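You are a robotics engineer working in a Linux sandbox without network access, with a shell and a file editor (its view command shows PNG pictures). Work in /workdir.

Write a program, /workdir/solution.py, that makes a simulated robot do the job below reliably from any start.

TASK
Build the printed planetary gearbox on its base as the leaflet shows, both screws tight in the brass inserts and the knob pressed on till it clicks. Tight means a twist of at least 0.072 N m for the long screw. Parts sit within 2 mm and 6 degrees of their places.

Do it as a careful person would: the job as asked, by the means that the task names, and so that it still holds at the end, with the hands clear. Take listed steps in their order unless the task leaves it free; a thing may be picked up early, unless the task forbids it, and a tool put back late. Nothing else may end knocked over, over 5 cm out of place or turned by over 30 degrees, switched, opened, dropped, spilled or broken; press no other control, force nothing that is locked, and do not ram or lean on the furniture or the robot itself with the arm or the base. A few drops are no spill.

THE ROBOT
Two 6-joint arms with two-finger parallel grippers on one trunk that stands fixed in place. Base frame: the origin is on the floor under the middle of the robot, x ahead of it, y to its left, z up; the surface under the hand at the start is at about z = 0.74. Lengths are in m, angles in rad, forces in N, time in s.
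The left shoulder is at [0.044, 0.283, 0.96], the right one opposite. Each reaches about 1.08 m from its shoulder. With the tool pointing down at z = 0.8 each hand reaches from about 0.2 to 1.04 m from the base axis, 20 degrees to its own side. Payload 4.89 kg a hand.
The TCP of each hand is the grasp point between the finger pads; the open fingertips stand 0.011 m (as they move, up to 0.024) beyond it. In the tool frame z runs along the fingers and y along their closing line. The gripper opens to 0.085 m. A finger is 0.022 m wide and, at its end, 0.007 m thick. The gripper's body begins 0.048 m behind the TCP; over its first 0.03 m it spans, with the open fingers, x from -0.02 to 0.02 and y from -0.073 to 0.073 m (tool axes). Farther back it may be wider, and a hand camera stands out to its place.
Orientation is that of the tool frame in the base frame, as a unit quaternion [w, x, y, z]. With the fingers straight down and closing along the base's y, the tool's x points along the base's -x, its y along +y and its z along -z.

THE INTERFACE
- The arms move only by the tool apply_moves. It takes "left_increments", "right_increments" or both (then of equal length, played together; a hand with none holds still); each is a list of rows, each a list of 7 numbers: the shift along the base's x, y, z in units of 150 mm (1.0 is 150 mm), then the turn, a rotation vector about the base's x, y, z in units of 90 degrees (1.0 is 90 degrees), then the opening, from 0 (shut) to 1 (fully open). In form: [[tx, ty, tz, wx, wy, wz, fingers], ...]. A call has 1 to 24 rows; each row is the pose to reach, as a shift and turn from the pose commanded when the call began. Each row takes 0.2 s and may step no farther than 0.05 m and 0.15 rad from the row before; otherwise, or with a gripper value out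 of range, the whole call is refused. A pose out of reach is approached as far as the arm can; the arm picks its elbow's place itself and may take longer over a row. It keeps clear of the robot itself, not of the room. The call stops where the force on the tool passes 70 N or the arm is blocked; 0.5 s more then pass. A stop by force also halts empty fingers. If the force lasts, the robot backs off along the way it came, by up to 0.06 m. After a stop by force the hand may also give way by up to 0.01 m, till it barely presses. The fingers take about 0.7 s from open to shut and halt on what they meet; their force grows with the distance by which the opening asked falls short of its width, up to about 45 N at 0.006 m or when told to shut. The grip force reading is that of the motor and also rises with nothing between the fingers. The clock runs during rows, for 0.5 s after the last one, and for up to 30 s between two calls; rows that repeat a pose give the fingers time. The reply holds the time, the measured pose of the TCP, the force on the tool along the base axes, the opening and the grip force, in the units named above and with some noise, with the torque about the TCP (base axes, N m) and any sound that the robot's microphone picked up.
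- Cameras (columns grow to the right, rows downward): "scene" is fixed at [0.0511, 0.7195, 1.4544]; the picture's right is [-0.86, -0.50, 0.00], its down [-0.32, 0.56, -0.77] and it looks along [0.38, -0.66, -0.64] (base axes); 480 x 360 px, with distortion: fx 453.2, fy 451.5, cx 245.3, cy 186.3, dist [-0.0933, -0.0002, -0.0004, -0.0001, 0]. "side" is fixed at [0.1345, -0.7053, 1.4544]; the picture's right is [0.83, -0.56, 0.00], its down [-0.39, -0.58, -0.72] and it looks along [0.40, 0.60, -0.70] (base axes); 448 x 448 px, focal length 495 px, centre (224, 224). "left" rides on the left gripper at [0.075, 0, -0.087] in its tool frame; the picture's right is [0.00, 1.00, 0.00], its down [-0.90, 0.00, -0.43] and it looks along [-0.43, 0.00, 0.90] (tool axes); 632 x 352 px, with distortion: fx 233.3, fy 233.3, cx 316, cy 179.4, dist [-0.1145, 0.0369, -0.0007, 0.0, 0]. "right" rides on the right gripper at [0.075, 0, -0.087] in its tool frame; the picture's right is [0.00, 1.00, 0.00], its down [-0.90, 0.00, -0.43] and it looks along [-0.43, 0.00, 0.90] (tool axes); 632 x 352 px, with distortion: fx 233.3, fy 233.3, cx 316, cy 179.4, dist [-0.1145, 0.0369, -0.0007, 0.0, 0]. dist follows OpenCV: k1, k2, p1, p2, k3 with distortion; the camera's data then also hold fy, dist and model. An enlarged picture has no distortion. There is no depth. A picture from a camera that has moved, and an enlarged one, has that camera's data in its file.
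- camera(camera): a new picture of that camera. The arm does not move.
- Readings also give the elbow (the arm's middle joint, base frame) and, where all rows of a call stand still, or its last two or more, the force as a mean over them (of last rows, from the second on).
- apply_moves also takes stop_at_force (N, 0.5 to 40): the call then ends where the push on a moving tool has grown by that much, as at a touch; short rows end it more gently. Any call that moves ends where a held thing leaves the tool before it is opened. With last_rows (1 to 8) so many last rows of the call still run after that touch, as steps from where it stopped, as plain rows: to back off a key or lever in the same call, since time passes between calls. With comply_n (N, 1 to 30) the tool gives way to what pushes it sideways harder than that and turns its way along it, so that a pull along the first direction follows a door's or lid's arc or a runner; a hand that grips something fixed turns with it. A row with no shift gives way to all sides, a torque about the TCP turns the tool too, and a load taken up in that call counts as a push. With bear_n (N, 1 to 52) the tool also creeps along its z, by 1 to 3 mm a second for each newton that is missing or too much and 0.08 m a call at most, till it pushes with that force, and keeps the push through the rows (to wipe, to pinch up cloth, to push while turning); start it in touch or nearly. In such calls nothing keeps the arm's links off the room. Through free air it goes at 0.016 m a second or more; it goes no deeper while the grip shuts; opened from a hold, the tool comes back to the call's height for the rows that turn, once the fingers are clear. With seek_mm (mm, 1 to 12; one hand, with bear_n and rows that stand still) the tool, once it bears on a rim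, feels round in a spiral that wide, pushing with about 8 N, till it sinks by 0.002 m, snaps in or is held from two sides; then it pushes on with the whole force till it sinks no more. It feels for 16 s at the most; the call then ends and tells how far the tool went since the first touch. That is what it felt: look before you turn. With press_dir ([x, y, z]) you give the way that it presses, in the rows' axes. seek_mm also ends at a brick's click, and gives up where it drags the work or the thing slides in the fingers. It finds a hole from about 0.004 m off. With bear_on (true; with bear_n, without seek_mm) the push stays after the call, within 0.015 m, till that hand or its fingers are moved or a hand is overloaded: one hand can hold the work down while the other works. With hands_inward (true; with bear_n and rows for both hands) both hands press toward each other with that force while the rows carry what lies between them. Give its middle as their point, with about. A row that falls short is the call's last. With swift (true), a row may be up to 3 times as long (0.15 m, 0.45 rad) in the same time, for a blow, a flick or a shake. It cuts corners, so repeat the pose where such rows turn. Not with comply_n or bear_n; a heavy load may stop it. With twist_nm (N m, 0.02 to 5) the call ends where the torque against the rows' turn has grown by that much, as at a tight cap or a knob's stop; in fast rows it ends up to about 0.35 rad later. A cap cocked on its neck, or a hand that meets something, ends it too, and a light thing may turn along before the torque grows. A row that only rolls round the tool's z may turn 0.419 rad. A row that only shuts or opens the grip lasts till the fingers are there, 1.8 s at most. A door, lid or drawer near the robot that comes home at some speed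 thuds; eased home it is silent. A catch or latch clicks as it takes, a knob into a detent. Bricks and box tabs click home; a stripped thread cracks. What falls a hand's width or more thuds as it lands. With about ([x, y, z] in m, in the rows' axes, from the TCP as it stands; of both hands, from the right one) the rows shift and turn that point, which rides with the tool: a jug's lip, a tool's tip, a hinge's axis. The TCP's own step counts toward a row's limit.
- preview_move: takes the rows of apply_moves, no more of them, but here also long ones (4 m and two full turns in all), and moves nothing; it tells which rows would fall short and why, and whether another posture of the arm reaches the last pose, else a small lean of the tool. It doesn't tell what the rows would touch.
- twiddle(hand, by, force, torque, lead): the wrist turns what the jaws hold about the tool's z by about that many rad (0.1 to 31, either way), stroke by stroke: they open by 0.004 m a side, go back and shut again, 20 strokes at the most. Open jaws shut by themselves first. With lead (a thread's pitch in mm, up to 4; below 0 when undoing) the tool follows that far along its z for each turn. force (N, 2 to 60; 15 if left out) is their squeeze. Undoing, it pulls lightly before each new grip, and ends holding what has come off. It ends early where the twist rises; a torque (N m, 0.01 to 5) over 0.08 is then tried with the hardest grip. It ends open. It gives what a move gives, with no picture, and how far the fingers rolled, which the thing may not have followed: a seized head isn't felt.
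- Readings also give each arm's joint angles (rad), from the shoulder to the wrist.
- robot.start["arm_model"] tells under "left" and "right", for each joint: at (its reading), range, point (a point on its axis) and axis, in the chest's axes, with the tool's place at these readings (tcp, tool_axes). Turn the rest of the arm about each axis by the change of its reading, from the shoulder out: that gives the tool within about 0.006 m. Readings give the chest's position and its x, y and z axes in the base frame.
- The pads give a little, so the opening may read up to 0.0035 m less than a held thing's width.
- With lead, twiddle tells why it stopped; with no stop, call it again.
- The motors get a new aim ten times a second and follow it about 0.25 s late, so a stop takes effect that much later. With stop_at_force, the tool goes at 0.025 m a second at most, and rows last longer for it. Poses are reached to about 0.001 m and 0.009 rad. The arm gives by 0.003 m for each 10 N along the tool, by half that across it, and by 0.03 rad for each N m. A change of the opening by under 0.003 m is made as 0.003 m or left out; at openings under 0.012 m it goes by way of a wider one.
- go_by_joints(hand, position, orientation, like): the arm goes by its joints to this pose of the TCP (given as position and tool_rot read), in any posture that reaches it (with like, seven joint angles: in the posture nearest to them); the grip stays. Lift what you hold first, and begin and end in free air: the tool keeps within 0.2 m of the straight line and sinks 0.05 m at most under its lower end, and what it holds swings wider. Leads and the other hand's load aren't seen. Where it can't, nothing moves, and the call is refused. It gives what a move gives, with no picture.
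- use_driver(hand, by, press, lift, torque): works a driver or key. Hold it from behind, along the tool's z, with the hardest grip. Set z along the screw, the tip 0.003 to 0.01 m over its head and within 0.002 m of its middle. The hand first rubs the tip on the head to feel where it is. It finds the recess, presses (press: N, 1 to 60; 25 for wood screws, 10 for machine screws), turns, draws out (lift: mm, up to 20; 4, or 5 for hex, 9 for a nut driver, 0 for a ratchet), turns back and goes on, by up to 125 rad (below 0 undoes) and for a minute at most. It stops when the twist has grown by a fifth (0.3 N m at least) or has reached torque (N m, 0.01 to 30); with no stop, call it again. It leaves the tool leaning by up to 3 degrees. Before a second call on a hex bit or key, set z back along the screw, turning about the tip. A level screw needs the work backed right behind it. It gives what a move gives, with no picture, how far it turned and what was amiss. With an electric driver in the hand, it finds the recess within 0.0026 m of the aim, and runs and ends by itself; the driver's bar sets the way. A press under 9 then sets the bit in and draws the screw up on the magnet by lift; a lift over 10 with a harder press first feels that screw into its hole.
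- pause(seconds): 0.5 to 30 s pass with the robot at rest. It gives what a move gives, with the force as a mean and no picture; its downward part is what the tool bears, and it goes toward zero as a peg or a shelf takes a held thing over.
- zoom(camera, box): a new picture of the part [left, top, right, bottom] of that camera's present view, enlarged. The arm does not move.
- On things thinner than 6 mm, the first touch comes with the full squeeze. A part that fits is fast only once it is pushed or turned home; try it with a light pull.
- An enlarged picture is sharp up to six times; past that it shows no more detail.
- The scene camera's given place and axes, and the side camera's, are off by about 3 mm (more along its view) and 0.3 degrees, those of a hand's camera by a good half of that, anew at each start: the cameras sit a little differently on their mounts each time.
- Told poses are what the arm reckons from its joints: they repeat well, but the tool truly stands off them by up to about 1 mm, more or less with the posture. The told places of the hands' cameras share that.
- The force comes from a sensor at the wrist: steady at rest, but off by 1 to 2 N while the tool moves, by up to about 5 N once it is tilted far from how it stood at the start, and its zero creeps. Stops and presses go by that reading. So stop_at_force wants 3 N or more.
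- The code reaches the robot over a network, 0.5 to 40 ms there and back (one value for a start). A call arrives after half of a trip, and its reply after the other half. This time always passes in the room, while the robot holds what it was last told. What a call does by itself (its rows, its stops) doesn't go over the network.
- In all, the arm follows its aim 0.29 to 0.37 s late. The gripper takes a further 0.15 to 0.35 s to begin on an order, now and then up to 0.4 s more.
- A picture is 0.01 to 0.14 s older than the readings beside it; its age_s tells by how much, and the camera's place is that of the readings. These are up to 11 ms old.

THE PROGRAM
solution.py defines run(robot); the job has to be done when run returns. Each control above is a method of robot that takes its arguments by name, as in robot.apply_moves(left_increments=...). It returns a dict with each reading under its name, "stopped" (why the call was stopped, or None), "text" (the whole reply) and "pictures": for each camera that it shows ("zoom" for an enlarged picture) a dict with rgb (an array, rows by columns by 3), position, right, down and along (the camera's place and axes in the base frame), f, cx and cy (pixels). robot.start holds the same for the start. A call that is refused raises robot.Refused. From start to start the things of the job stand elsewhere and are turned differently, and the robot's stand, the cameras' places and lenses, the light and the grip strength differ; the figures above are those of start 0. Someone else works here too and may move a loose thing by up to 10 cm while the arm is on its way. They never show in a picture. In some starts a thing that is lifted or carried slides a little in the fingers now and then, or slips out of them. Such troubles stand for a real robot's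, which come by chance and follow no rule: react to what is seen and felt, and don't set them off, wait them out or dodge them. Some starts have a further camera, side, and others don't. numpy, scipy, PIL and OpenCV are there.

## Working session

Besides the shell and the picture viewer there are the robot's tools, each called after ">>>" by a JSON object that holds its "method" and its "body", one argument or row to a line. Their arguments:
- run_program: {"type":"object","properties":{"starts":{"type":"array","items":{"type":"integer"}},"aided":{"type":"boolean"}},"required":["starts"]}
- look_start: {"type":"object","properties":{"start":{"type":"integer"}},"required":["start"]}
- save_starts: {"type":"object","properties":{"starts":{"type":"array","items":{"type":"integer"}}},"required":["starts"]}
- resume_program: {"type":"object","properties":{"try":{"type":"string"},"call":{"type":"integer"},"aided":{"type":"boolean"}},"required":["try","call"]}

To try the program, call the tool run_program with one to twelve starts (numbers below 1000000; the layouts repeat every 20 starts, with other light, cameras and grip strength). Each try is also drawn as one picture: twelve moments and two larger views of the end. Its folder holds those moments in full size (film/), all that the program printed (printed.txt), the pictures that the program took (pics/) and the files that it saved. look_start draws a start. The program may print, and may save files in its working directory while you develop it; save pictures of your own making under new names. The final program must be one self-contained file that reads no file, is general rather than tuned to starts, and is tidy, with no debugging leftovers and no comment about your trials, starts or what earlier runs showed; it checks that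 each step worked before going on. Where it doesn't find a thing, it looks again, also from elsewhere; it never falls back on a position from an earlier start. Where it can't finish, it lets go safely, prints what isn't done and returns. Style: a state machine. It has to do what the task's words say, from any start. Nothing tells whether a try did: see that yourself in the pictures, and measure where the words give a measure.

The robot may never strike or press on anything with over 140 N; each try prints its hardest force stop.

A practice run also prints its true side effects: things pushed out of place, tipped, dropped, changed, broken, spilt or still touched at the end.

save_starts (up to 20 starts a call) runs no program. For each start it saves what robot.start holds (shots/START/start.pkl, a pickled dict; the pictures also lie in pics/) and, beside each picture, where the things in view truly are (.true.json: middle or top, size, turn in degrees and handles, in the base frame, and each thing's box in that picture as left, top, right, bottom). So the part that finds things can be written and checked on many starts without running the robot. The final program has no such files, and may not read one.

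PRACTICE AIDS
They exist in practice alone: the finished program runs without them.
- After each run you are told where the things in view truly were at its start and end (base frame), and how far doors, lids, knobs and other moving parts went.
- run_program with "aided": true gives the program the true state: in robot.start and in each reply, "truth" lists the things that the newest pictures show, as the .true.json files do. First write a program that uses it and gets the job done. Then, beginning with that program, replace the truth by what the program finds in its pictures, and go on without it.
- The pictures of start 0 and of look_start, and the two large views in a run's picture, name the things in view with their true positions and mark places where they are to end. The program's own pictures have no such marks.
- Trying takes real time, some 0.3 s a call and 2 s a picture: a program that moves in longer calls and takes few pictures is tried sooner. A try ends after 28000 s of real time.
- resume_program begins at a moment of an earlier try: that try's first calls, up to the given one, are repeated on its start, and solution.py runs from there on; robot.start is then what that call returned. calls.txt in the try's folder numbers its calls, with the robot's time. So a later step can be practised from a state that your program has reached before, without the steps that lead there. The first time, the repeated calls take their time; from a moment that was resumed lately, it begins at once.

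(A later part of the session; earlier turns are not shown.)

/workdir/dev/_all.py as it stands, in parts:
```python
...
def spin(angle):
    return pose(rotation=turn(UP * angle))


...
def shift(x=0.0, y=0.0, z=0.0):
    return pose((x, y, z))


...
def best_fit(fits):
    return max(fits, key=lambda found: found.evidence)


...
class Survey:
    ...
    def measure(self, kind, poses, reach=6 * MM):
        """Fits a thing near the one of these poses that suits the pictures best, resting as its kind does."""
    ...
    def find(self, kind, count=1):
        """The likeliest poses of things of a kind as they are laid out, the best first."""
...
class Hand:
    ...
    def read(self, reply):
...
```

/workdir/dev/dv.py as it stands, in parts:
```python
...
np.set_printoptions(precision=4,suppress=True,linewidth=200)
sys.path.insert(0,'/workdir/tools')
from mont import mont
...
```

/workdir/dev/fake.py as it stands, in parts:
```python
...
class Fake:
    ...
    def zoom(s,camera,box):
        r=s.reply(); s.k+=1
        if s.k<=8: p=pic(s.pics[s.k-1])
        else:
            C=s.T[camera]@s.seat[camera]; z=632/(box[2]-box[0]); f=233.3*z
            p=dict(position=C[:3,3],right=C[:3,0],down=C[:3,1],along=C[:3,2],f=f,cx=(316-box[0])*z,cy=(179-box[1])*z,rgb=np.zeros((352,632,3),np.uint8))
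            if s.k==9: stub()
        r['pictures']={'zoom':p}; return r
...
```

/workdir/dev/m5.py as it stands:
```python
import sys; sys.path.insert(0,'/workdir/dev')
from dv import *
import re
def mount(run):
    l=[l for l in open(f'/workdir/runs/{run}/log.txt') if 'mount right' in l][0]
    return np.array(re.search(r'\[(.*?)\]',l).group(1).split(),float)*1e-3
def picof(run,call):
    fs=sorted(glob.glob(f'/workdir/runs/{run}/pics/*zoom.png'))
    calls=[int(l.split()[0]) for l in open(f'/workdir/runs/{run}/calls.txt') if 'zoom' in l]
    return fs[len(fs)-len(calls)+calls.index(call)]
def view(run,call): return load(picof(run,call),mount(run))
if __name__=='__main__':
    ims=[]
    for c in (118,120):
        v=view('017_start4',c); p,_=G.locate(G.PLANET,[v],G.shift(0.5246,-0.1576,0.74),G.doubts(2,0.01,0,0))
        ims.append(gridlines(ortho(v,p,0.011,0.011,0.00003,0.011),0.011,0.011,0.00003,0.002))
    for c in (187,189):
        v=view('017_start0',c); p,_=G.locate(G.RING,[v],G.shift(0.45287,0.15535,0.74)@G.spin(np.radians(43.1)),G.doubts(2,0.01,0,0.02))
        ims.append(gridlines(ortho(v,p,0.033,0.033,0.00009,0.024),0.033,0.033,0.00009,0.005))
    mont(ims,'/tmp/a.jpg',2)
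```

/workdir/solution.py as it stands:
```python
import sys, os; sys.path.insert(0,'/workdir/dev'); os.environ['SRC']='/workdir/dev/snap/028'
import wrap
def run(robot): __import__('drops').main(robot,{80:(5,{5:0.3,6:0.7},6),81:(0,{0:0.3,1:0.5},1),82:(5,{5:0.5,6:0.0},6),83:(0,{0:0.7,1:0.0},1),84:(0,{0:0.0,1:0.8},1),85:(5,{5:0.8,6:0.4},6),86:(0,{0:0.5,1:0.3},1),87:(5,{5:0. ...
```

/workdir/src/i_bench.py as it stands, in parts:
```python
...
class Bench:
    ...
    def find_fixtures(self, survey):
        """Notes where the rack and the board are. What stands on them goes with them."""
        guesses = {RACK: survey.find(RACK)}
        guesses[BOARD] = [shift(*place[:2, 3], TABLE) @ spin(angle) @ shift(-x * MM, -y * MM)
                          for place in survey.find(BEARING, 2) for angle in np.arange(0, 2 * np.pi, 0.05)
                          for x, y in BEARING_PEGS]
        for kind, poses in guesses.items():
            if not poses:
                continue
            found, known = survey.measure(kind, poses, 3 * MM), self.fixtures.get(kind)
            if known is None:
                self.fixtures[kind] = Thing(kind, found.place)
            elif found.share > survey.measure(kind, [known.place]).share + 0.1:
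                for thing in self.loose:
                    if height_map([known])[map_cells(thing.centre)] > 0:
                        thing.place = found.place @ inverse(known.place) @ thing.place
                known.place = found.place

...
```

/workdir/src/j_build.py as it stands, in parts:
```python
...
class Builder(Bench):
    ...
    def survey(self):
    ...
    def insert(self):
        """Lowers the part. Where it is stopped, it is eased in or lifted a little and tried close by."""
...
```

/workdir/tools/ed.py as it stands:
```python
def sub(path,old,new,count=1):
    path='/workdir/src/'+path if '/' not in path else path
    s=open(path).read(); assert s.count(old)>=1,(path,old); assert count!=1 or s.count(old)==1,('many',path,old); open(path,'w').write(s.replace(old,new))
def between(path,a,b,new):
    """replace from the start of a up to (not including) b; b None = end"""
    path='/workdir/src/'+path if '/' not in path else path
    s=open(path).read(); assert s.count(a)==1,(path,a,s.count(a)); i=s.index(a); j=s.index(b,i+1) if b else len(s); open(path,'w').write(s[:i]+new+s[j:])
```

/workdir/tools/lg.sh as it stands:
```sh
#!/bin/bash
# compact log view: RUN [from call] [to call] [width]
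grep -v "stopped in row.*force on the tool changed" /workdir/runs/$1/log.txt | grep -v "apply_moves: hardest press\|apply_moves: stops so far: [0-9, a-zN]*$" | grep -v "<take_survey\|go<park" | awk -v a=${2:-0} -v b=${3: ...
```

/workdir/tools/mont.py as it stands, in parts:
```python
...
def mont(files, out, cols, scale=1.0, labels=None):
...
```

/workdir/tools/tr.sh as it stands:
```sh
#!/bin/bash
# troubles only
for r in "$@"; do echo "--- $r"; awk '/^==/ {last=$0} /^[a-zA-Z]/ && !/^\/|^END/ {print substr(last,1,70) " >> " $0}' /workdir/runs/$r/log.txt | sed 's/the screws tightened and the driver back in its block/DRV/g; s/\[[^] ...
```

```bash
cd /workdir && cat > /tmp/e.py <<'E'
import sys; sys.path.insert(0,'/workdir/tools')
from ed import *
f='src/i_bench.py'
s=open(f).read()
a=s.index('        guesses = {RACK: survey.find(RACK)}'); b=s.index('            if known is None:')
s=s[:a]+'''        racks = [[place] for place in survey.find(RACK)]
        boards = [[shift(*place[:2, 3], TABLE) @ spin(angle) @ shift(-x * MM, -y * MM)
                   for angle in np.arange(0, 2 * np.pi, 0.05) for x, y in BEARING_PEGS]
                  for place in survey.find(BEARING, 2)]
        for kind, guesses in ((RACK, racks), (BOARD, boards)):
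            if not guesses:
                continue
            found, known = best_fit(survey.measure(kind, poses, 3 * MM) for poses in guesses), self.fixtures.get(kind)
'''+s[b:]
open(f,'w').write(s)
E
python3 /tmp/e.py; python3 -c "
import sys; sys.path.insert(0,'dev'); import dv"; pkill -f t_sv.py; printf "%s\n" 022_start43 022_start44 022_start48 023_start72 | xargs -P2 -I{} sh -c "python3 dev/fake.py {} fresh 2>&1 | tail -1 | sed 's/^/{} /'"; for r in 022_start43 022_start44 022_start48 023_start72; do grep -h "^    bearing\|^    board\|^    sun" /tmp/fake/$r/log.txt;  grep -h "^    bearing" runs/$r/log.txt | sed 's/^/   old/'; grep "^[a-z]" /tmp/fake/$r/log.txt; done
```

```text
022_start44 END index 20 calls 483 real 89 cpu 84 mem 278 
022_start43 END index 20 calls 498 real 93 cpu 89 mem 277 
023_start72 END index 20 calls 484 real 86 cpu 84 mem 273 
022_start48 END index 20 calls 485 real 90 cpu 88 mem 271 
    board [ 322.00  202.23  740.00] yaw   82.0 tilt  0.0
    bearing [ 341.07  136.93  753.00] yaw   82.0 tilt  0.0
    bearing [ 285.62  144.75  753.00] yaw   82.0 tilt  0.0
    sun gear [ 572.35 -216.36  740.00] yaw    0.0 tilt  0.0
   old    bearing [ 341.62  136.35  747.00] yaw    0.0 tilt  0.0
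   old    bearing [ 286.04  144.00  747.69] yaw   -0.0 tilt  0.0
    board [ 364.13   58.37  740.00] yaw   90.7 tilt  0.0
    bearing [ 392.84   -3.31  753.00] yaw   90.7 tilt  0.0
    bearing [ 336.85   -3.95  753.00] yaw   90.7 tilt  0.0
    sun gear [ 420.64 -333.76  740.00] yaw    0.0 tilt  0.0
   old    bearing [ 337.27   -4.74  754.10] yaw    0.0 tilt  0.0
   old    bearing [ 393.26   -4.04  753.91] yaw    0.0 tilt  0.0
    board [ 370.25  163.12  740.00] yaw   96.5 tilt  0.0
    bearing [ 405.07  104.68  753.00] yaw   96.5 tilt  0.0
    bearing [ 349.42   98.36  753.00] yaw   96.5 tilt  0.0
    sun gear [ 593.78 -219.24  740.00] yaw    0.0 tilt  0.0
   old    bearing [ 405.78  103.11  751.69] yaw   -0.0 tilt  0.0
   old    bearing [ 349.42   97.09  752.98] yaw    0.0 tilt  0.0
    board [ 380.98   69.67  740.00] yaw   90.0 tilt  0.0
    bearing [ 408.94    7.66  753.00] yaw   90.0 tilt  0.0
    bearing [ 352.94    7.69  753.00] yaw   90.0 tilt  0.0
    sun gear [ 281.64 -423.22  740.00] yaw   -0.0 tilt  0.0
   old    bearing [ 408.36    6.44  753.00] yaw   -0.0 tilt  0.0
   old    bearing [ 352.39    6.58  753.00] yaw   -0.0 tilt  0.0
```

```bash
cd /workdir && cat tools/snap.sh; tools/snap.sh 029 "wrap.main(robot,limit=7000)"; cat solution.py; df -h /workdir | tail -1; du -sh runs
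```

```text
#!/bin/bash
# snap.sh NAME [main-args]: freeze src and point solution.py (dev wrapper) at it
rm -rf /workdir/dev/snap/$1; mkdir -p /workdir/dev/snap/$1; cp /workdir/src/*.py /workdir/dev/snap/$1/
cat /workdir/src/*.py > /workdir/dev/snap/$1.txt
cat > /workdir/solution.py <<EOT
import sys, os; sys.path.insert(0,'/workdir/dev'); os.environ['SRC']='/workdir/dev/snap/$1'
import wrap
def run(robot): ${2:-wrap.main(robot)}
EOT
import sys, os; sys.path.insert(0,'/workdir/dev'); os.environ['SRC']='/workdir/dev/snap/029'
import wrap
def run(robot): wrap.main(robot,limit=7000)
/dev/vda        252G   12G   70G  15% /
6.5G	runs
```

>>> {"method": "run_program", "body": {
  "starts": [100,101,102,103,104,105,106,107]
}}

```text
start 100: the program ran to its end; ended at 1208 s after 593 calls; force stops 0; side effects: none; picture: runs/029_start100/film.png
truly, at the start (base frame, m): gearbox base middle [0.396, -0.002, 0.755], turned -109.0 degrees; planet gear middle [0.419, 0.369, 0.746], turned -156.0 degrees; planet gear middle [0.328, 0.325, 0.746], turned -124.0 degrees; planet gear middle [0.216, 0.142, 0.746], turned -154.0 degrees; planet gear middle [0.554, -0.004, 0.746], turned -128.0 degrees; planet gear middle [0.492, -0.028, 0.746], turned -65.0 degrees; planet gear middle [0.237, -0.007, 0.746], turned 8.0 degrees; ball bearing middle [0.302, 0.107, 0.756], turned -90.0 degrees; ball bearing middle [0.358, 0.107, 0.756], turned -90.0 degrees; output carrier middle [0.256, -0.088, 0.757], turned 56.0 degrees; middle carrier middle [0.532, -0.256, 0.756], turned -15.0 degrees; sun gear middle [0.455, -0.277, 0.761], turned -143.0 degrees; dowel pin middle [0.321, -0.169, 0.785], turned -81.0 degrees; dowel pin middle [0.327, -0.204, 0.785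], turned -81.0 degrees; ring gear middle [0.453, 0.156, 0.752], turned 43.0 degrees; ring gear middle [0.516, 0.252, 0.752], turned -31.0 degrees
truly, at the end (base frame, m): gearbox base middle [0.396, 0.0, 0.755], turned -109.0 degrees; planet gear middle [0.382, 0.006, 0.808], turned -86.0 degrees; planet gear middle [0.398, -0.014, 0.808], turned -179.0 degrees; planet gear middle [0.408, 0.01, 0.808], turned -121.0 degrees; planet gear middle [0.409, 0.008, 0.787], turned -111.0 degrees; planet gear middle [0.397, -0.015, 0.787], turned 10.0 degrees; planet gear middle [0.383, 0.007, 0.787], turned -14.0 degrees; ball bearing middle [0.396, 0.0, 0.825], turned -98.0 degrees; ball bearing middle [0.396, 0.0, 0.769], turned -94.0 degrees; output carrier middle [0.396, 0.0, 0.774], turned 33.0 degrees; middle carrier middle [0.396, 0.001, 0.797], turned -82.0 degrees; sun gear middle [0.396, 0.0, 0.823], turned -151.0 degrees; dowel pin middle [0.382, 0.028, 0.789], turned -88.0 degrees; dowel pin middle [0.41, -0.029, 0.789], turned -91.0 degrees; ring gear middle [0.396, 0.0, 0.782], turned 71.0 degrees; ring gear middle [0.396, 0.0, 0.806], turned -20.0 degrees
END index 20 calls 593 real 3202 cpu 209 mem 330

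start 101: the program ran to its end; ended at 1015 s after 531 calls; force stops 0; side effects: none; picture: runs/029_start101/film.png
truly, at the start (base frame, m): gearbox base middle [0.39, -0.07, 0.755], turned -90.0 degrees; planet gear middle [0.319, 0.028, 0.746], turned -18.0 degrees; planet gear middle [0.429, 0.105, 0.746], turned 44.0 degrees; planet gear middle [0.522, -0.063, 0.746], turned -59.0 degrees; planet gear middle [0.391, 0.033, 0.746], turned 33.0 degrees; planet gear middle [0.538, 0.251, 0.746], turned 150.0 degrees; planet gear middle [0.469, -0.079, 0.746], turned 107.0 degrees; ball bearing middle [0.302, 0.088, 0.756], turned -79.0 degrees; ball bearing middle [0.357, 0.099, 0.756], turned -79.0 degrees; output carrier middle [0.286, -0.184, 0.754], turned 108.0 degrees; middle carrier middle [0.287, -0.449, 0.756], turned 32.0 degrees; sun gear middle [0.51, -0.136, 0.761], turned 29.0 degrees; dowel pin middle [0.327, -0.224, 0.785], turned -88.0 degrees; dowel pin middle [0.329, -0.259, 0.785], turned -88.0 degrees; ring gear middle [0.276, -0.105, 0.752], turned -6.0 degrees; ring gear middle [0.443, 0.182, 0.752], turned 117.0 degrees
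truly, at the end (base frame, m): gearbox base middle [0.391, -0.07, 0.755], turned -90.0 degrees; planet gear middle [0.391, -0.085, 0.787], turned 43.0 degrees; planet gear middle [0.379, -0.063, 0.787], turned 47.0 degrees; planet gear middle [0.385, -0.057, 0.808], turned -155.0 degrees; planet gear middle [0.405, -0.063, 0.787], turned 50.0 degrees; planet gear middle [0.384, -0.083, 0.808], turned -164.0 degrees; planet gear middle [0.407, -0.071, 0.808], turned 53.0 degrees; ball bearing middle [0.392, -0.071, 0.825], turned -60.0 degrees; ball bearing middle [0.392, -0.07, 0.769], turned -77.0 degrees; output carrier middle [0.392, -0.07, 0.774], turned 29.0 degrees; middle carrier middle [0.392, -0.071, 0.797], turned -3.0 degrees; sun gear middle [0.392, -0.071, 0.823], turned 48.0 degrees; dowel pin middle [0.369, -0.048, 0.789], turned -79.0 degrees; dowel pin middle [0.414, -0.093, 0.789], turned -90.0 degrees; ring gear middle [0.391, -0.07, 0.806], turned -90.0 degrees; ring gear middle [0.391, -0.07, 0.782], turned 90.0 degrees
END index 20 calls 531 real 2934 cpu 132 mem 288

start 102: the program ran to its end; ended at 1035 s after 546 calls; force stops 0; side effects: none; picture: runs/029_start102/film.png
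truly, at the start (base frame, m): gearbox base middle [0.434, -0.063, 0.755], turned -88.0 degrees; planet gear middle [0.507, 0.213, 0.746], turned -85.0 degrees; planet gear middle [0.546, -0.03, 0.746], turned -20.0 degrees; planet gear middle [0.351, -0.083, 0.746], turned 0.0 degrees; planet gear middle [0.389, 0.114, 0.752], turned -167.0 degrees; planet gear middle [0.284, 0.005, 0.746], turned -84.0 degrees; planet gear middle [0.496, 0.263, 0.746], turned -11.0 degrees; ball bearing middle [0.355, 0.047, 0.756], turned -96.0 degrees; ball bearing middle [0.41, 0.04, 0.756], turned -96.0 degrees; output carrier middle [0.601, -0.045, 0.757], turned 56.0 degrees; middle carrier middle [0.303, -0.044, 0.756], turned 179.0 degrees; sun gear middle [0.435, -0.289, 0.761], turned -51.0 degrees; dowel pin middle [0.386, -0.171, 0.785], turned -90.0 degrees; dowel pin middle [0.387, -0.206, 0.785], turned -90.0 degrees; ring gear middle [0.545, 0.039, 0.752], turned 86.0 degrees; ring gear middle [0.306, 0.261, 0.752], turned -33.0 degrees
truly, at the end (base frame, m): gearbox base middle [0.434, -0.063, 0.755], turned -88.0 degrees; planet gear middle [0.42, -0.063, 0.808], turned -12.0 degrees; planet gear middle [0.42, -0.062, 0.787], turned 3.0 degrees; planet gear middle [0.443, -0.051, 0.787], turned 62.0 degrees; planet gear middle [0.441, -0.077, 0.787], turned 152.0 degrees; planet gear middle [0.442, -0.05, 0.808], turned -11.0 degrees; planet gear middle [0.442, -0.076, 0.808], turned 107.0 degrees; ball bearing middle [0.435, -0.063, 0.825], turned -89.0 degrees; ball bearing middle [0.434, -0.063, 0.769], turned -93.0 degrees; output carrier middle [0.435, -0.063, 0.774], turned 55.0 degrees; middle carrier middle [0.435, -0.064, 0.797], turned -179.0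 degrees; sun gear middle [0.435, -0.063, 0.823], turned -62.0 degrees; dowel pin middle [0.411, -0.041, 0.789], turned -98.0 degrees; dowel pin middle [0.457, -0.085, 0.789], turned -111.0 degrees; ring gear middle [0.434, -0.063, 0.782], turned 91.0 degrees; ring gear middle [0.434, -0.063, 0.806], turned 1.0 degrees
END index 20 calls 546 real 2614 cpu 102 mem 288

start 103: the program ran to its end; ended at 1097 s after 602 calls; force stops 0; side effects: none; picture: runs/029_start103/film.png
truly, at the start (base frame, m): gearbox base middle [0.538, 0.03, 0.755], turned -8.0 degrees; planet gear middle [0.567, 0.125, 0.746], turned 79.0 degrees; planet gear middle [0.457, 0.162, 0.746], turned -92.0 degrees; planet gear middle [0.44, 0.226, 0.746], turned -101.0 degrees; planet gear middle [0.456, 0.354, 0.746], turned 102.0 degrees; planet gear middle [0.315, 0.359, 0.746], turned -38.0 degrees; planet gear middle [0.422, 0.004, 0.746], turned -35.0 degrees; ball bearing middle [0.284, 0.145, 0.756], turned -98.0 degrees; ball bearing middle [0.34, 0.137, 0.756], turned -98.0 degrees; output carrier middle [0.476, -0.111, 0.757], turned 149.0 degrees; middle carrier middle [0.305, -0.191, 0.756], turned -81.0 degrees; sun gear middle [0.572, -0.218, 0.761], turned -151.0 degrees; dowel pin middle [0.388, -0.048, 0.785], turned -81.0 degrees; dowel pin middle [0.394, -0.083, 0.785], turned -81.0 degrees; ring gear middle [0.341, 0.025, 0.752], turned 11.0 degrees; ring gear middle [0.603, 0.344, 0.752], turned 167.0 degrees
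truly, at the end (base frame, m): gearbox base middle [0.537, 0.03, 0.755], turned -8.0 degrees; planet gear middle [0.537, 0.015, 0.787], turned -10.0 degrees; planet gear middle [0.551, 0.037, 0.787], turned -40.0 degrees; planet gear middle [0.525, 0.038, 0.787], turned -66.0 degrees; planet gear middle [0.547, 0.042, 0.808], turned 155.0 degrees; planet gear middle [0.523, 0.032, 0.808], turned -52.0 degrees; planet gear middle [0.543, 0.016, 0.808], turned -115.0 degrees; ball bearing middle [0.538, 0.03, 0.825], turned -84.0 degrees; ball bearing middle [0.538, 0.03, 0.769], turned -91.0 degrees; output carrier middle [0.538, 0.03, 0.774], turned 150.0 degrees; middle carrier middle [0.538, 0.03, 0.797], turned -68.0 degrees; dowel pin middle [0.512, 0.011, 0.789], turned -87.0 degrees; dowel pin middle [0.563, 0.049, 0.789], turned -65.0 degrees; ring gear middle [0.537, 0.029, 0.782], turned -8.0 degrees; ring gear middle [0.538, 0.029, 0.806], turned -98.0 degrees; gearbox cover middle [0.538, 0.029, 0.822], turned -8.0 degrees
END index 20 calls 602 real 3187 cpu 106 mem 290

start 104: the program ran to its end; ended at 1040 s after 567 calls; force stops 0; side effects: none; picture: runs/029_start104/film.png
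truly, at the start (base frame, m): gearbox base middle [0.411, -0.112, 0.755], turned -105.0 degrees; planet gear middle [0.283, 0.167, 0.746], turned -50.0 degrees; planet gear middle [0.25, 0.116, 0.746], turned -132.0 degrees; planet gear middle [0.226, -0.17, 0.746], turned -67.0 degrees; planet gear middle [0.254, 0.019, 0.746], turned 42.0 degrees; planet gear middle [0.216, -0.042, 0.746], turned 132.0 degrees; planet gear middle [0.525, -0.158, 0.746], turned -52.0 degrees; ball bearing middle [0.338, -0.004, 0.756], turned -89.0 degrees; ball bearing middle [0.394, -0.003, 0.756], turned -89.0 degrees; output carrier middle [0.309, -0.161, 0.757], turned 171.0 degrees; middle carrier middle [0.285, -0.085, 0.756], turned 8.0 degrees; sun gear middle [0.421, -0.333, 0.761], turned -167.0 degrees; dowel pin middle [0.36, -0.25, 0.785], turned -90.0 degrees; dowel pin middle [0.36, -0.285, 0.785], turned -90.0 degrees; ring gear middle [0.491, 0.026, 0.752], turned 62.0 degrees; ring gear middle [0.453, 0.2, 0.752], turned -16.0 degrees
truly, at the end (base frame, m): gearbox base middle [0.41, -0.111, 0.755], turned -105.0 degrees; planet gear middle [0.394, -0.111, 0.787], turned -32.0 degrees; planet gear middle [0.417, -0.098, 0.787], turned -49.0 degrees; planet gear middle [0.417, -0.124, 0.787], turned -90.0 degrees; planet gear middle [0.412, -0.095, 0.808], turned 140.0 degrees; planet gear middle [0.395, -0.115, 0.808], turned 141.0 degrees; planet gear middle [0.42, -0.12, 0.808], turned 19.0 degrees; ball bearing middle [0.409, -0.11, 0.825], turned -79.0 degrees; ball bearing middle [0.409, -0.111, 0.769], turned -90.0 degrees; output carrier middle [0.409, -0.111, 0.774], turned 178.0 degrees; middle carrier middle [0.409, -0.11, 0.797], turned -40.0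 degrees; sun gear middle [0.409, -0.11, 0.823], turned -115.0 degrees; dowel pin middle [0.394, -0.083, 0.789], turned -94.0 degrees; dowel pin middle [0.425, -0.138, 0.789], turned -94.0 degrees; ring gear middle [0.409, -0.11, 0.806], turned 75.0 degrees; ring gear middle [0.409, -0.111, 0.782], turned 75.0 degrees
END index 20 calls 567 real 3097 cpu 108 mem 277

start 105: the program ran to its end; ended at 1158 s after 617 calls; force stops 0; side effects: none; picture: runs/029_start105/film.png
truly, at the start (base frame, m): gearbox base middle [0.455, 0.003, 0.755], turned -89.0 degrees; planet gear middle [0.335, 0.163, 0.749], turned 27.0 degrees; planet gear middle [0.496, 0.095, 0.746], turned -120.0 degrees; planet gear middle [0.358, -0.041, 0.746], turned -13.0 degrees; planet gear middle [0.483, 0.282, 0.746], turned 177.0 degrees; planet gear middle [0.518, 0.133, 0.746], turned 101.0 degrees; planet gear middle [0.506, 0.219, 0.746], turned 171.0 degrees; ball bearing middle [0.372, 0.134, 0.756], turned -74.0 degrees; ball bearing middle [0.426, 0.149, 0.756], turned -74.0 degrees; output carrier middle [0.367, -0.339, 0.757], turned -86.0 degrees; middle carrier middle [0.284, -0.097, 0.756], turned -66.0 degrees; sun gear middle [0.284, 0.023, 0.761], turned -41.0 degrees; dowel pin middle [0.434, -0.113, 0.785], turned -91.0 degrees; dowel pin middle [0.433, -0.148, 0.785], turned -91.0 degrees; ring gear middle [0.556, -0.024, 0.752], turned -73.0 degrees; ring gear middle [0.607, 0.287, 0.752], turned 70.0 degrees
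truly, at the end (base frame, m): gearbox base middle [0.458, 0.003, 0.755], turned -89.0 degrees; planet gear middle [0.451, -0.009, 0.808], turned 85.0 degrees; planet gear middle [0.453, 0.016, 0.808], turned 147.0 degrees; planet gear middle [0.446, 0.011, 0.787], turned -41.0 degrees; planet gear middle [0.459, -0.012, 0.787], turned -106.0 degrees; planet gear middle [0.472, 0.01, 0.787], turned 140.0 degrees; planet gear middle [0.474, 0.002, 0.808], turned 83.0 degrees; ball bearing middle [0.459, 0.003, 0.825], turned -49.0 degrees; ball bearing middle [0.459, 0.003, 0.769], turned -172.0 degrees; output carrier middle [0.459, 0.003, 0.774], turned -90.0 degrees; middle carrier middle [0.46, 0.003, 0.797], turned -124.0 degrees; sun gear middle [0.459, 0.003, 0.823], turned -49.0 degrees; dowel pin middle [0.436, 0.025, 0.789], turned -100.0 degrees; dowel pin middle [0.481, -0.019, 0.789], turned -87.0 degrees; ring gear middle [0.459, 0.003, 0.806], turned -179.0 degrees; ring gear middle [0.459, 0.003, 0.782], turned 91.0 degrees
END index 20 calls 617 real 3072 cpu 151 mem 290

start 106: the program ran to its end; ended at 993 s after 528 calls; force stops 0; side effects: none; picture: runs/029_start106/film.png
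truly, at the start (base frame, m): gearbox base middle [0.362, -0.124, 0.755], turned -102.0 degrees; planet gear middle [0.471, 0.17, 0.746], turned 94.0 degrees; planet gear middle [0.433, 0.104, 0.746], turned 26.0 degrees; planet gear middle [0.216, -0.024, 0.746], turned 170.0 degrees; planet gear middle [0.233, -0.179, 0.746], turned -119.0 degrees; planet gear middle [0.297, 0.215, 0.746], turned -87.0 degrees; planet gear middle [0.342, 0.133, 0.752], turned -134.0 degrees; ball bearing middle [0.313, -0.014, 0.756], turned -88.0 degrees; ball bearing middle [0.369, -0.012, 0.756], turned -88.0 degrees; output carrier middle [0.239, -0.342, 0.757], turned 28.0 degrees; middle carrier middle [0.446, -0.001, 0.756], turned 1.0 degrees; sun gear middle [0.491, -0.2, 0.761], turned 78.0 degrees; dowel pin middle [0.363, -0.286, 0.785], turned -86.0 degrees; dowel pin middle [0.366, -0.321, 0.785], turned -86.0 degrees; ring gear middle [0.55, -0.131, 0.752], turned 102.0 degrees; ring gear middle [0.526, 0.046, 0.752], turned -99.0 degrees
truly, at the end (base frame, m): gearbox base middle [0.363, -0.124, 0.755], turned -102.0 degrees; planet gear middle [0.375, -0.133, 0.808], turned -154.0 degrees; planet gear middle [0.364, -0.139, 0.787], turned 94.0 degrees; planet gear middle [0.376, -0.116, 0.787], turned -179.0 degrees; planet gear middle [0.35, -0.117, 0.787], turned -180.0 degrees; planet gear middle [0.349, -0.129, 0.808], turned -122.0 degrees; planet gear middle [0.366, -0.109, 0.808], turned 180.0 degrees; ball bearing middle [0.364, -0.124, 0.825], turned -86.0 degrees; ball bearing middle [0.363, -0.124, 0.769], turned -97.0 degrees; output carrier middle [0.364, -0.124, 0.774], turned 32.0 degrees; middle carrier middle [0.363, -0.124, 0.797],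 turned -40.0 degrees; sun gear middle [0.364, -0.124, 0.823], turned 88.0 degrees; dowel pin middle [0.346, -0.097, 0.789], turned -88.0 degrees; dowel pin middle [0.38, -0.151, 0.789], turned -72.0 degrees; ring gear middle [0.364, -0.124, 0.782], turned 77.0 degrees; ring gear middle [0.363, -0.124, 0.806], turned -13.0 degrees
END index 20 calls 528 real 2616 cpu 108 mem 286

start 107: the program ran to its end; ended at 1050 s after 557 calls; force stops 0; side effects: none; picture: runs/029_start107/film.png
truly, at the start (base frame, m): gearbox base middle [0.429, -0.065, 0.755], turned -75.0 degrees; planet gear middle [0.336, -0.129, 0.746], turned 159.0 degrees; planet gear middle [0.413, 0.281, 0.746], turned 53.0 degrees; planet gear middle [0.635, -0.021, 0.746], turned 70.0 degrees; planet gear middle [0.55, 0.265, 0.746], turned 102.0 degrees; planet gear middle [0.512, 0.138, 0.746], turned 25.0 degrees; planet gear middle [0.32, -0.016, 0.746], turned -96.0 degrees; ball bearing middle [0.338, 0.056, 0.756], turned -93.0 degrees; ball bearing middle [0.394, 0.053, 0.756], turned -93.0 degrees; output carrier middle [0.577, 0.007, 0.757], turned 174.0 degrees; middle carrier middle [0.278, -0.099, 0.756], turned -8.0 degrees; sun gear middle [0.572, -0.106, 0.761], turned 6.0 degrees; dowel pin middle [0.41, -0.186, 0.785], turned -85.0 degrees; dowel pin middle [0.413, -0.221, 0.785], turned -85.0 degrees; ring gear middle [0.492, 0.061, 0.752], turned -83.0 degrees; ring gear middle [0.471, 0.195, 0.752], turned -86.0 degrees
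truly, at the end (base frame, m): gearbox base middle [0.43, -0.063, 0.755], turned -75.0 degrees; planet gear middle [0.437, -0.076, 0.787], turned 134.0 degrees; planet gear middle [0.421, -0.052, 0.808], turned 40.0 degrees; planet gear middle [0.416, -0.062, 0.787], turned 93.0 degrees; planet gear middle [0.426, -0.077, 0.808], turned -175.0 degrees; planet gear middle [0.446, -0.06, 0.808], turned 6.0 degrees; planet gear middle [0.439, -0.05, 0.787], turned -27.0 degrees; ball bearing middle [0.431, -0.063, 0.825], turned -92.0 degrees; ball bearing middle [0.431, -0.063, 0.769], turned -93.0 degrees; output carrier middle [0.431, -0.063, 0.774], turned 176.0 degrees; middle carrier middle [0.431, -0.063, 0.797], turned 11.0 degrees; sun gear middle [0.431, -0.063, 0.823], turned 0.0 degrees; dowel pin middle [0.403, -0.047, 0.789], turned -85.0 degrees; dowel pin middle [0.458, -0.079, 0.789], turned -109.0 degrees; ring gear middle [0.43, -0.063, 0.806], turned -75.0 degrees; ring gear middle [0.431, -0.063, 0.782], turned -165.0 degrees
END index 20 calls 557 real 3242 cpu 105 mem 281
```

```bash
cd /workdir; tools/tr.sh 029_start10{0..7}; for i in 0 1 2 3 4 5 6 7; do echo "## 10$i"; grep -h "use_driver\|heard\|hardest press of" runs/029_start10$i/log.txt | sed 's/  */ /g' | cut -c1-260 | tail -8; done
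```

```text
--- 029_start100
== pick call 70 t=175 >> the output carrier: the fingers did not close on it
== report call 593 t=1208 >> The gearbox is built.
--- 029_start101
== pick call 73 t=182 >> the output carrier: it does not lie as it seemed to
== pick call 499 t=956 >> the knob: the hand did not get to its place
== report call 531 t=1015 >> The gearbox is built.
--- 029_start102
== report call 546 t=1035 >> The gearbox is built.
--- 029_start103
== insert call 227 t=414 >> the lower ring: it does not go in
== report call 602 t=1097 >> The gearbox is built.
--- 029_start104
== report call 567 t=1040 >> The gearbox is built.
--- 029_start105
== pick call 46 t=133 >> the bearing in the base: it slipped out of the fingers
== pick call 292 t=556 >> planet 3 of stage 2: it is not clear how it sits in the fingers
== check call 427 t=776 >> the bearing in the cover: it does not sit in its place
== pick call 571 t=1076 >> the knob: the hand did not get to its place
== pick call 577 t=1087 >> the knob: the hand did not get to its place
== pick call 582 t=1093 >> the knob: the hand did not get to its place
== report call 617 t=1158 >> The gearbox is built.
--- 029_start106
== report call 528 t=993 >> The gearbox is built.
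--- 029_start107
== report call 557 t=1050 >> The gearbox is built.
## 100
 #523 use_driver: heard: click | turned: 0.0 | stopped: the twist has grown
 #532 use_driver: heard: click | turned: 0.0 | stopped: the twist has grown
 #585 apply_moves: heard: snap
## 101
 #458 use_driver: heard: click | turned: 0.0 | stopped: the twist has grown
 #466 use_driver: heard: click | turned: 0.0 | stopped: the twist has grown
 #525 apply_moves: heard: snap
## 102
 #481 use_driver: heard: click | turned: 0.0 | stopped: the twist has grown
 #490 use_driver: heard: click | turned: 0.0 | stopped: the twist has grown
 #541 apply_moves: heard: snap
## 103
 #538 use_driver: heard: click | turned: 0.0 | stopped: the twist has grown
 #546 use_driver: heard: click | turned: 0.0 | stopped: the twist has grown
 #596 apply_moves: heard: snap
## 104
 #501 use_driver: heard: click | turned: 0.0 | stopped: the twist has grown
 #510 use_driver: heard: click | turned: 0.0 | stopped: the twist has grown
 #560 apply_moves: heard: snap
## 105
 #533 use_driver: heard: click | turned: 0.0 | stopped: the twist has grown
 #541 use_driver: heard: click | turned: 0.0 | stopped: the twist has grown
 #611 apply_moves: heard: snap
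## 106
 #463 use_driver: heard: click | turned: 0.0 | stopped: the twist has grown
 #473 use_driver: heard: click | turned: 0.0 | stopped: the twist has grown
 #521 apply_moves: heard: snap
## 107
 #482 use_driver: heard: click | turned: 0.0 | stopped: the twist has grown
 #492 use_driver: heard: click | turned: 0.0 | stopped: the twist has grown
 #550 apply_moves: heard: snap
```

```bash
cd /workdir && cat > tools/ends.py <<'E'
"""the last pictures of the gearbox in each run: screws (side views) and knob"""
import sys; sys.path.insert(0,'/workdir/dev')
from m5 import *
ims=[];lab=[]
for r in sys.argv[1:]:
    fs=sorted(glob.glob(f'/workdir/runs/{r}/pics/*zoom.png'))
    L=open(f'/workdir/runs/{r}/log.txt').read()
    import re
    c=[int(x) for x in re.findall(r'== check_screws .*? call (\d+)',L)]
    zs=[int(l.split()[0]) for l in open(f'/workdir/runs/{r}/calls.txt') if 'zoom' in l]
    a=[z for z in zs if c and z>c[-1]]
    for z in a[1:2]+a[5:6]+zs[-1:]: ims.append(cv2.imread(picof(r,z))[:,140:492]); lab.append('%s %d'%(r[9:],z))
mont(ims,'/workdir/v/a.jpg',6,0.8,lab)
E
python3 tools/ends.py 029_start10{0..7}
```

```text
(no output)
```

View /workdir/v/a.jpg

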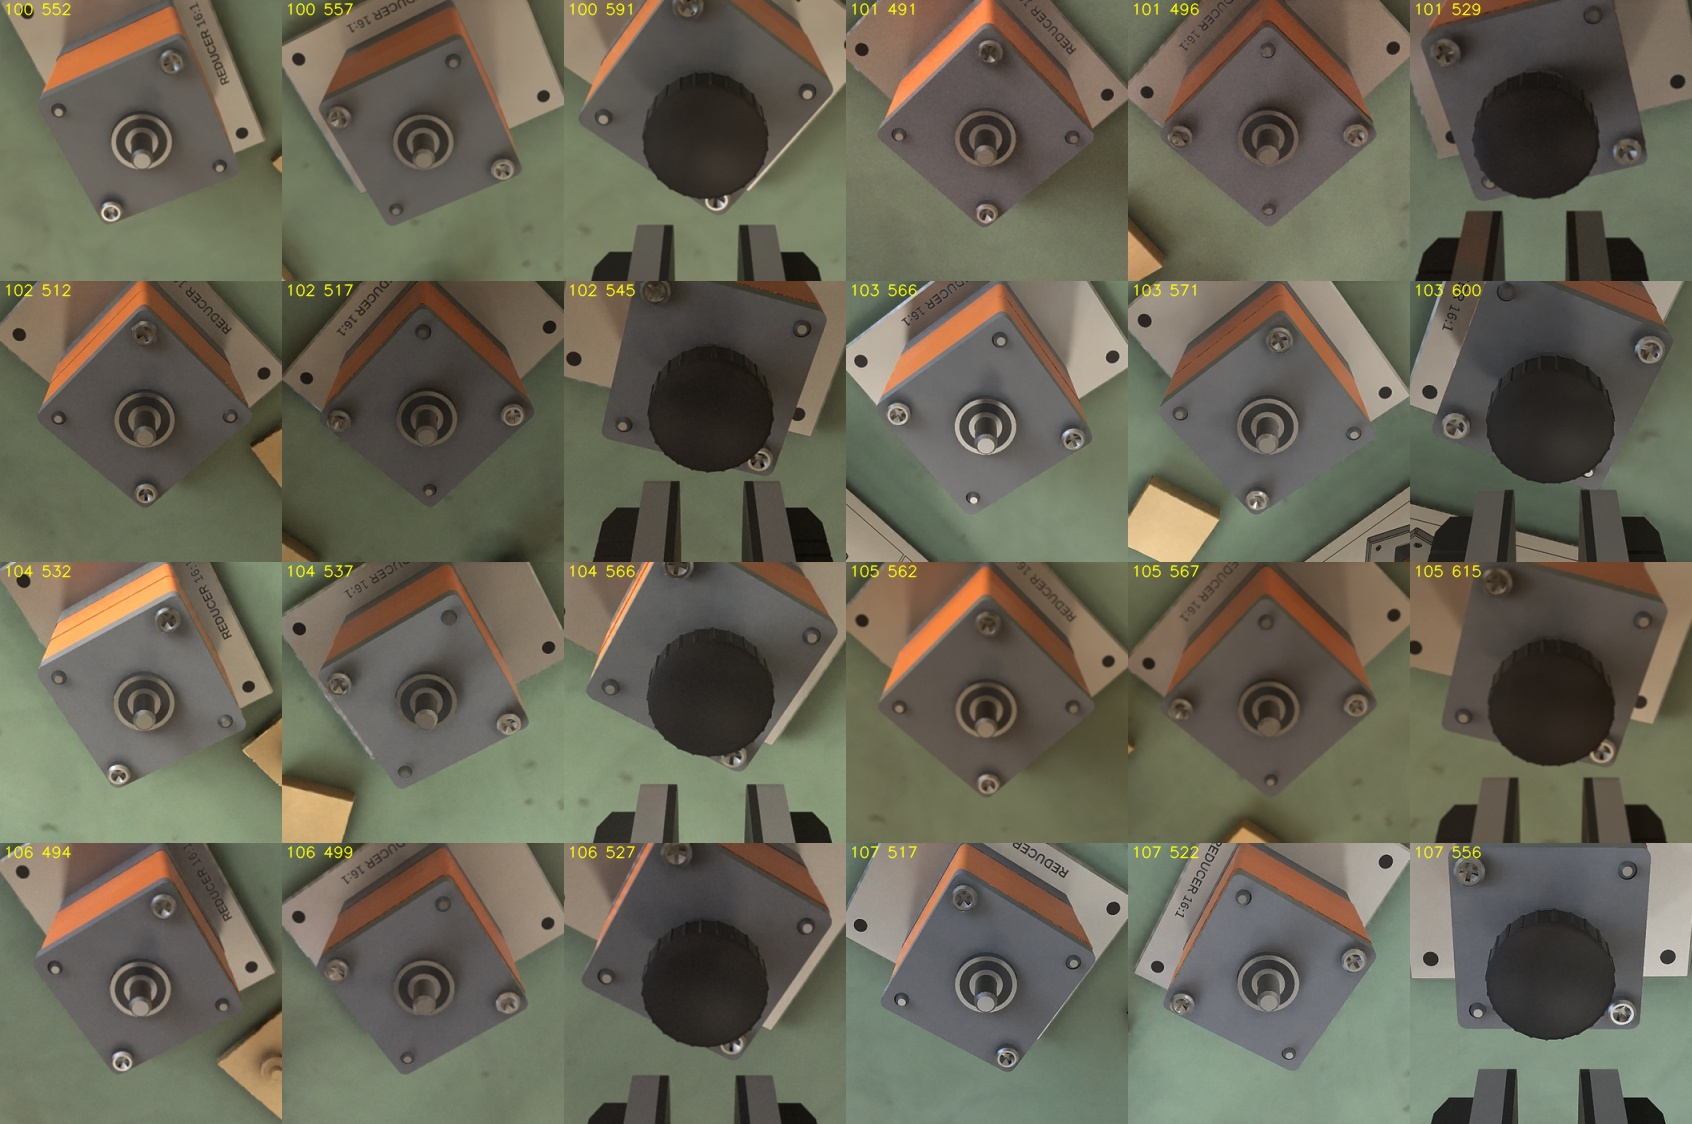

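```bash
cd /workdir && tools/lg.sh 029_start100 70 135 170 | head -50; echo; tools/lg.sh 029_start101 497 512 220; echo; tools/lg.sh 029_start105 568 596 220
```

```text
 check #70 [396.25 -2.47 766.18] yaw 86.1 tilt 0.2 share 1.00 moved 0.08 -0.15 0.18
== choose [the output carrier] call 70 t=175
 plan left [256.59 -88.69 778.14] yaw -18.7 tilt 0.0 part [256.59 -88.69 740.00] yaw 56.3 tilt 0.0
== pick [the output carrier] call 70 t=175
 measure_part #74 [256.15 -87.72 740.03] yaw 55.7 tilt 0.2 share 0.40 moved -0.45 0.97 0.03
 measure_part #74 [255.35 -87.17 740.14] yaw 58.0 tilt 2.5 share 0.31 moved -1.25 1.52 -16.71
 go<pick #75 l [256.22 -87.34 798.95] yaw -19.3 tilt 0.0 err 0.1 0.3 -1.4 F 0.0 -0.1 0.3 w 51.5 
 go<pick #76 l [256.12 -87.44 776.15] yaw -19.3 tilt 0.0 err -0.0 0.2 -2.0 F 0.2 -0.0 0.6 w 51.5 
 set_fingers<pick #77 l [256.12 -87.44 776.15] yaw -19.3 tilt 0.0 err 0.0 0.0 0.0 F 0.1 -0.0 0.7 w 0.0 
the output carrier: the fingers did not close on it
== recover [the output carrier] call 77 t=201
 set_fingers<back_off #80 l [256.02 -87.44 776.15] yaw -19.3 tilt 0.0 err -0.1 0.0 0.0 F 0.1 -0.0 0.7 w 52.8 
 go<back_off #81 l [255.82 -87.64 817.25] yaw -19.3 tilt 0.0 err -0.3 -0.2 1.1 F 0.1 0.4 -0.3 w 52.8 
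== choose [the output carrier] call 81 t=207
== search [the output carrier] call 81 t=207
 inspect #87 [259.31 -100.51 773.53] yaw -91.9 tilt 179.6 share 0.00 moved 3.17 -12.86 13.53
 go<rise #90 r [349.93 -679.62 1119.85] yaw -0.2 tilt 0.1 err 0.1 -0.2 -0.1 F -0.1 -0.1 -0.1 w 85.1 
 inspect #112 [291.01 -38.25 741.67] yaw 55.5 tilt 44.6 share 0.66 moved -6.78 -9.48 -18.33
== choose [the output carrier] call 112 t=309
 plan right [306.25 -16.22 768.83] yaw 40.3 tilt 44.6 part [291.01 -38.25 741.67] yaw 55.5 tilt 44.6
== pick [the output carrier] call 112 t=309
 measure_part #116 [291.04 -38.10 741.44] yaw 55.6 tilt 44.7 share 0.68 moved 0.03 0.14 -0.23
 go<pick #117 r [315.01 -3.81 784.23] yaw 40.2 tilt 44.6 err -0.2 -0.6 -0.1 F -0.3 2.2 -1.2 w 52.5 
 settle<pick #118 r [315.31 -2.81 784.63] yaw 40.2 tilt 44.6 err -0.1 -0.0 0.2 F -0.3 1.6 -0.8 w 52.5 
 go<pick #119 r [306.11 -15.91 768.63] yaw 40.2 tilt 44.6 err -0.4 -0.3 0.1 F 0.3 2.1 -0.4 w 52.5 
 set_fingers<pick #120 r [306.11 -15.91 768.63] yaw 40.2 tilt 44.6 err -0.4 -0.3 0.1 F 0.3 2.2 -0.3 w 39.6 
 go<rise #121 r [306.61 -15.41 808.03] yaw 40.2 tilt 44.6 err 0.1 0.2 -0.5 F -0.7 1.9 -1.2 w 39.6 
 grasp #122 [291.67 -37.75 780.93] yaw 55.6 tilt 44.9 share 0.74 in tool 0.22 -0.06 -0.02 
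== carry [the output carrier] call 122 t=351
 grasp #124 [424.69 6.87 818.53] yaw 33.7 tilt 0.2 share 0.78 in tool 0.24 -0.05 -0.06 
 measure_stack #125 [396.73 -2.99 740.00] yaw 71.0 tilt 0.0 share 0.85 moved 0.55 -0.68 -0.00
== insert [the output carrier] call 125 t=355
 go<insert #126 r [396.74 -3.02 856.15] yaw 18.5 tilt 0.1 err -0.1 -0.0 -0.1 F -0.0 0.2 0.1 w 39.6 
 go<insert #127 r [396.64 -3.12 813.95] yaw 18.5 tilt 0.2 err -0.2 -0.1 -0.2 F -0.1 0.4 0.3 w 39.6 
 go<insert #128 r [396.84 -2.92 795.05] yaw 18.5 tilt 0.1 err -0.0 0.1 4.9 F 0.3 0.5 0.8 w 39.6 STOP
== release [the output carrier] call 128 t=364
 set_fingers<let_go #129 r [396.84 -2.82 795.05] yaw 18.5 tilt 0.1 err -0.0 0.2 0.0 F 0.1 0.4 0.2 w 45.5 
 go<rise #130 r [396.54 -3.42 824.65] yaw 18.5 tilt 0.2 err -0.3 -0.4 -0.4 F -0.2 0.2 -0.0 w 45.5 
== check [the output carrier] call 130 t=367
 go<rise #131 r [396.64 -3.22 854.35] yaw 18.5 tilt 0.1 err -0.2 -0.2 -0.7 F -0.4 0.2 -0.1 w 45.5 
 check #132 [397.03 -3.28 757.29] yaw 33.6 tilt 0.3 share 0.83 moved 0.30 -0.29 0.29
== choose [planet 1 of stage 1] call 132 t=369
 plan right [554.64 -5.21 767.42] yaw 15.0 tilt 0.0 part [554.64 -5.21 740.00] yaw 0.0 tilt 0.0
== pick [planet 1 of stage 1] call 132 t=369

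 <genexpr> #498 [368.28 -92.89 768.77] yaw -75.5 tilt 0.0 share 0.24 moved -0.03 -0.22 -0.23
 <genexpr> #498 [368.26 -92.60 764.51] yaw -75.5 tilt 0.0 share 0.41 moved -0.05 0.07 -0.49
 <genexpr> #498 [413.42 -48.29 769.21] yaw -68.0 tilt 0.0 share 0.24 moved -0.25 -0.26 0.21
 <genexpr> #498 [413.48 -47.67 764.84] yaw -68.0 tilt 0.0 share 0.46 moved -0.19 0.36 -0.16
== choose [the knob] call 498 t=950
 plan left [480.10 -227.19 773.84] yaw -15.0 tilt 0.0 part [480.10 -227.19 740.00] yaw -0.0 tilt 0.0
== pick [the knob] call 499 t=956
the knob: the hand did not get to its place
== recover [the knob] call 501 t=964
 set_fingers<back_off #504 l [545.53 -219.50 1147.83] yaw -14.6 tilt 0.7 err 0.0 0.1 0.0 F -0.3 -0.6 0.5 w 42.2 
 go<back_off #505 l [544.63 -218.60 1150.83] yaw -14.6 tilt 0.6 err -1.4 1.0 -37.0 F -1.0 -0.4 0.3 w 42.2 
== choose [the knob] call 505 t=968
 plan left [480.10 -227.19 773.84] yaw -45.0 tilt 0.0 part [480.10 -227.19 740.00] yaw -0.0 tilt 0.0
== pick [the knob] call 505 t=968
 measure_part #509 [480.40 -227.49 739.64] yaw 0.0 tilt 0.8 share 0.57 moved 0.30 -0.30 -0.36
 go<pick #510 l [480.98 -227.55 788.34] yaw -44.8 tilt 0.1 err 0.4 -0.0 0.3 F -0.0 -0.8 0.6 w 42.2 
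 go<pick #511 l [480.78 -227.45 773.94] yaw -44.8 tilt 0.1 err 0.2 0.1 0.5 F -0.8 -1.0 0.4 w 42.2 
 set_fingers<pick #512 l [480.78 -227.45 773.94] yaw -44.8 tilt 0.1 err 0.2 0.1 0.5 F -0.8 -0.9 0.5 w 33.3 

 <genexpr> #569 [436.92 -20.28 768.74] yaw -96.8 tilt 0.0 share 0.18 moved 0.02 -0.18 -0.26
 <genexpr> #569 [436.72 -20.20 764.54] yaw -96.8 tilt 0.0 share 0.25 moved -0.18 -0.10 -0.46
 <genexpr> #569 [481.23 25.40 768.85] yaw -66.8 tilt 0.0 share 0.23 moved -0.14 -0.03 -0.15
 <genexpr> #569 [481.41 25.50 765.13] yaw -66.8 tilt 0.0 share 0.24 moved 0.05 0.07 0.13
== choose [the knob] call 569 t=1068
 plan left [550.05 -198.63 773.84] yaw -15.0 tilt 0.0 part [550.05 -198.63 740.00] yaw -0.0 tilt 0.0
== pick [the knob] call 571 t=1076
the knob: the hand did not get to its place
== recover [the knob] call 573 t=1083
 set_fingers<back_off #576 l [607.67 -171.40 1147.06] yaw -14.4 tilt 0.6 err 0.0 0.0 0.0 F 0.1 -0.4 0.6 w 42.4 
 go<back_off #577 l [606.77 -170.80 1151.56] yaw -14.4 tilt 0.6 err -1.2 0.3 -35.5 F -0.3 -0.1 0.2 w 42.4 
== choose [the knob] call 577 t=1087
 plan left [550.05 -198.63 773.84] yaw -45.0 tilt 0.0 part [550.05 -198.63 740.00] yaw -0.0 tilt 0.0
== pick [the knob] call 577 t=1087
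the knob: the hand did not get to its place
== recover [the knob] call 578 t=1089
 set_fingers<back_off #581 l [605.37 -173.50 1150.36] yaw -15.9 tilt 0.6 err 0.0 0.0 0.0 F 0.1 0.0 0.4 w 42.4 
 go<back_off #582 l [604.57 -173.00 1154.96] yaw -15.9 tilt 0.8 err -0.9 0.1 -35.4 F 0.4 -0.4 0.1 w 42.4 
== choose [the knob] call 582 t=1093
 plan left [550.05 -198.63 773.84] yaw 15.0 tilt 0.0 part [550.05 -198.63 740.00] yaw -0.0 tilt 0.0
== pick [the knob] call 582 t=1093
the knob: the hand did not get to its place
== recover [the knob] call 583 t=1095
 set_fingers<back_off #586 l [607.07 -173.00 1153.76] yaw -9.8 tilt 1.1 err 0.1 0.0 0.0 F 0.3 -0.5 0.3 w 42.4 
 go<back_off #587 l [605.87 -171.20 1160.46] yaw -9.9 tilt 1.4 err -0.9 1.1 -33.3 F 0.5 -0.4 0.1 w 42.4 
== choose [the knob] call 587 t=1099
 plan right [548.47 -199.05 775.86] yaw 15.0 tilt 14.3 part [550.05 -198.63 740.00] yaw -0.0 tilt 0.0
== pick [the knob] call 589 t=1107
 measure_part #594 [550.28 -198.65 739.66] yaw 0.0 tilt 0.7 share 0.68 moved 0.23 -0.02 -0.34
 go<pick #595 r [552.20 -197.71 792.06] yaw 15.2 tilt 14.1 err -0.5 0.3 -0.4 F -0.5 1.1 -0.8 w 42.4 
 settle<pick #596 r [553.00 -198.31 793.06] yaw 15.2 tilt 14.1 err 0.0 -0.0 0.4 F -0.8 0.9 -0.7 w 42.4 
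```

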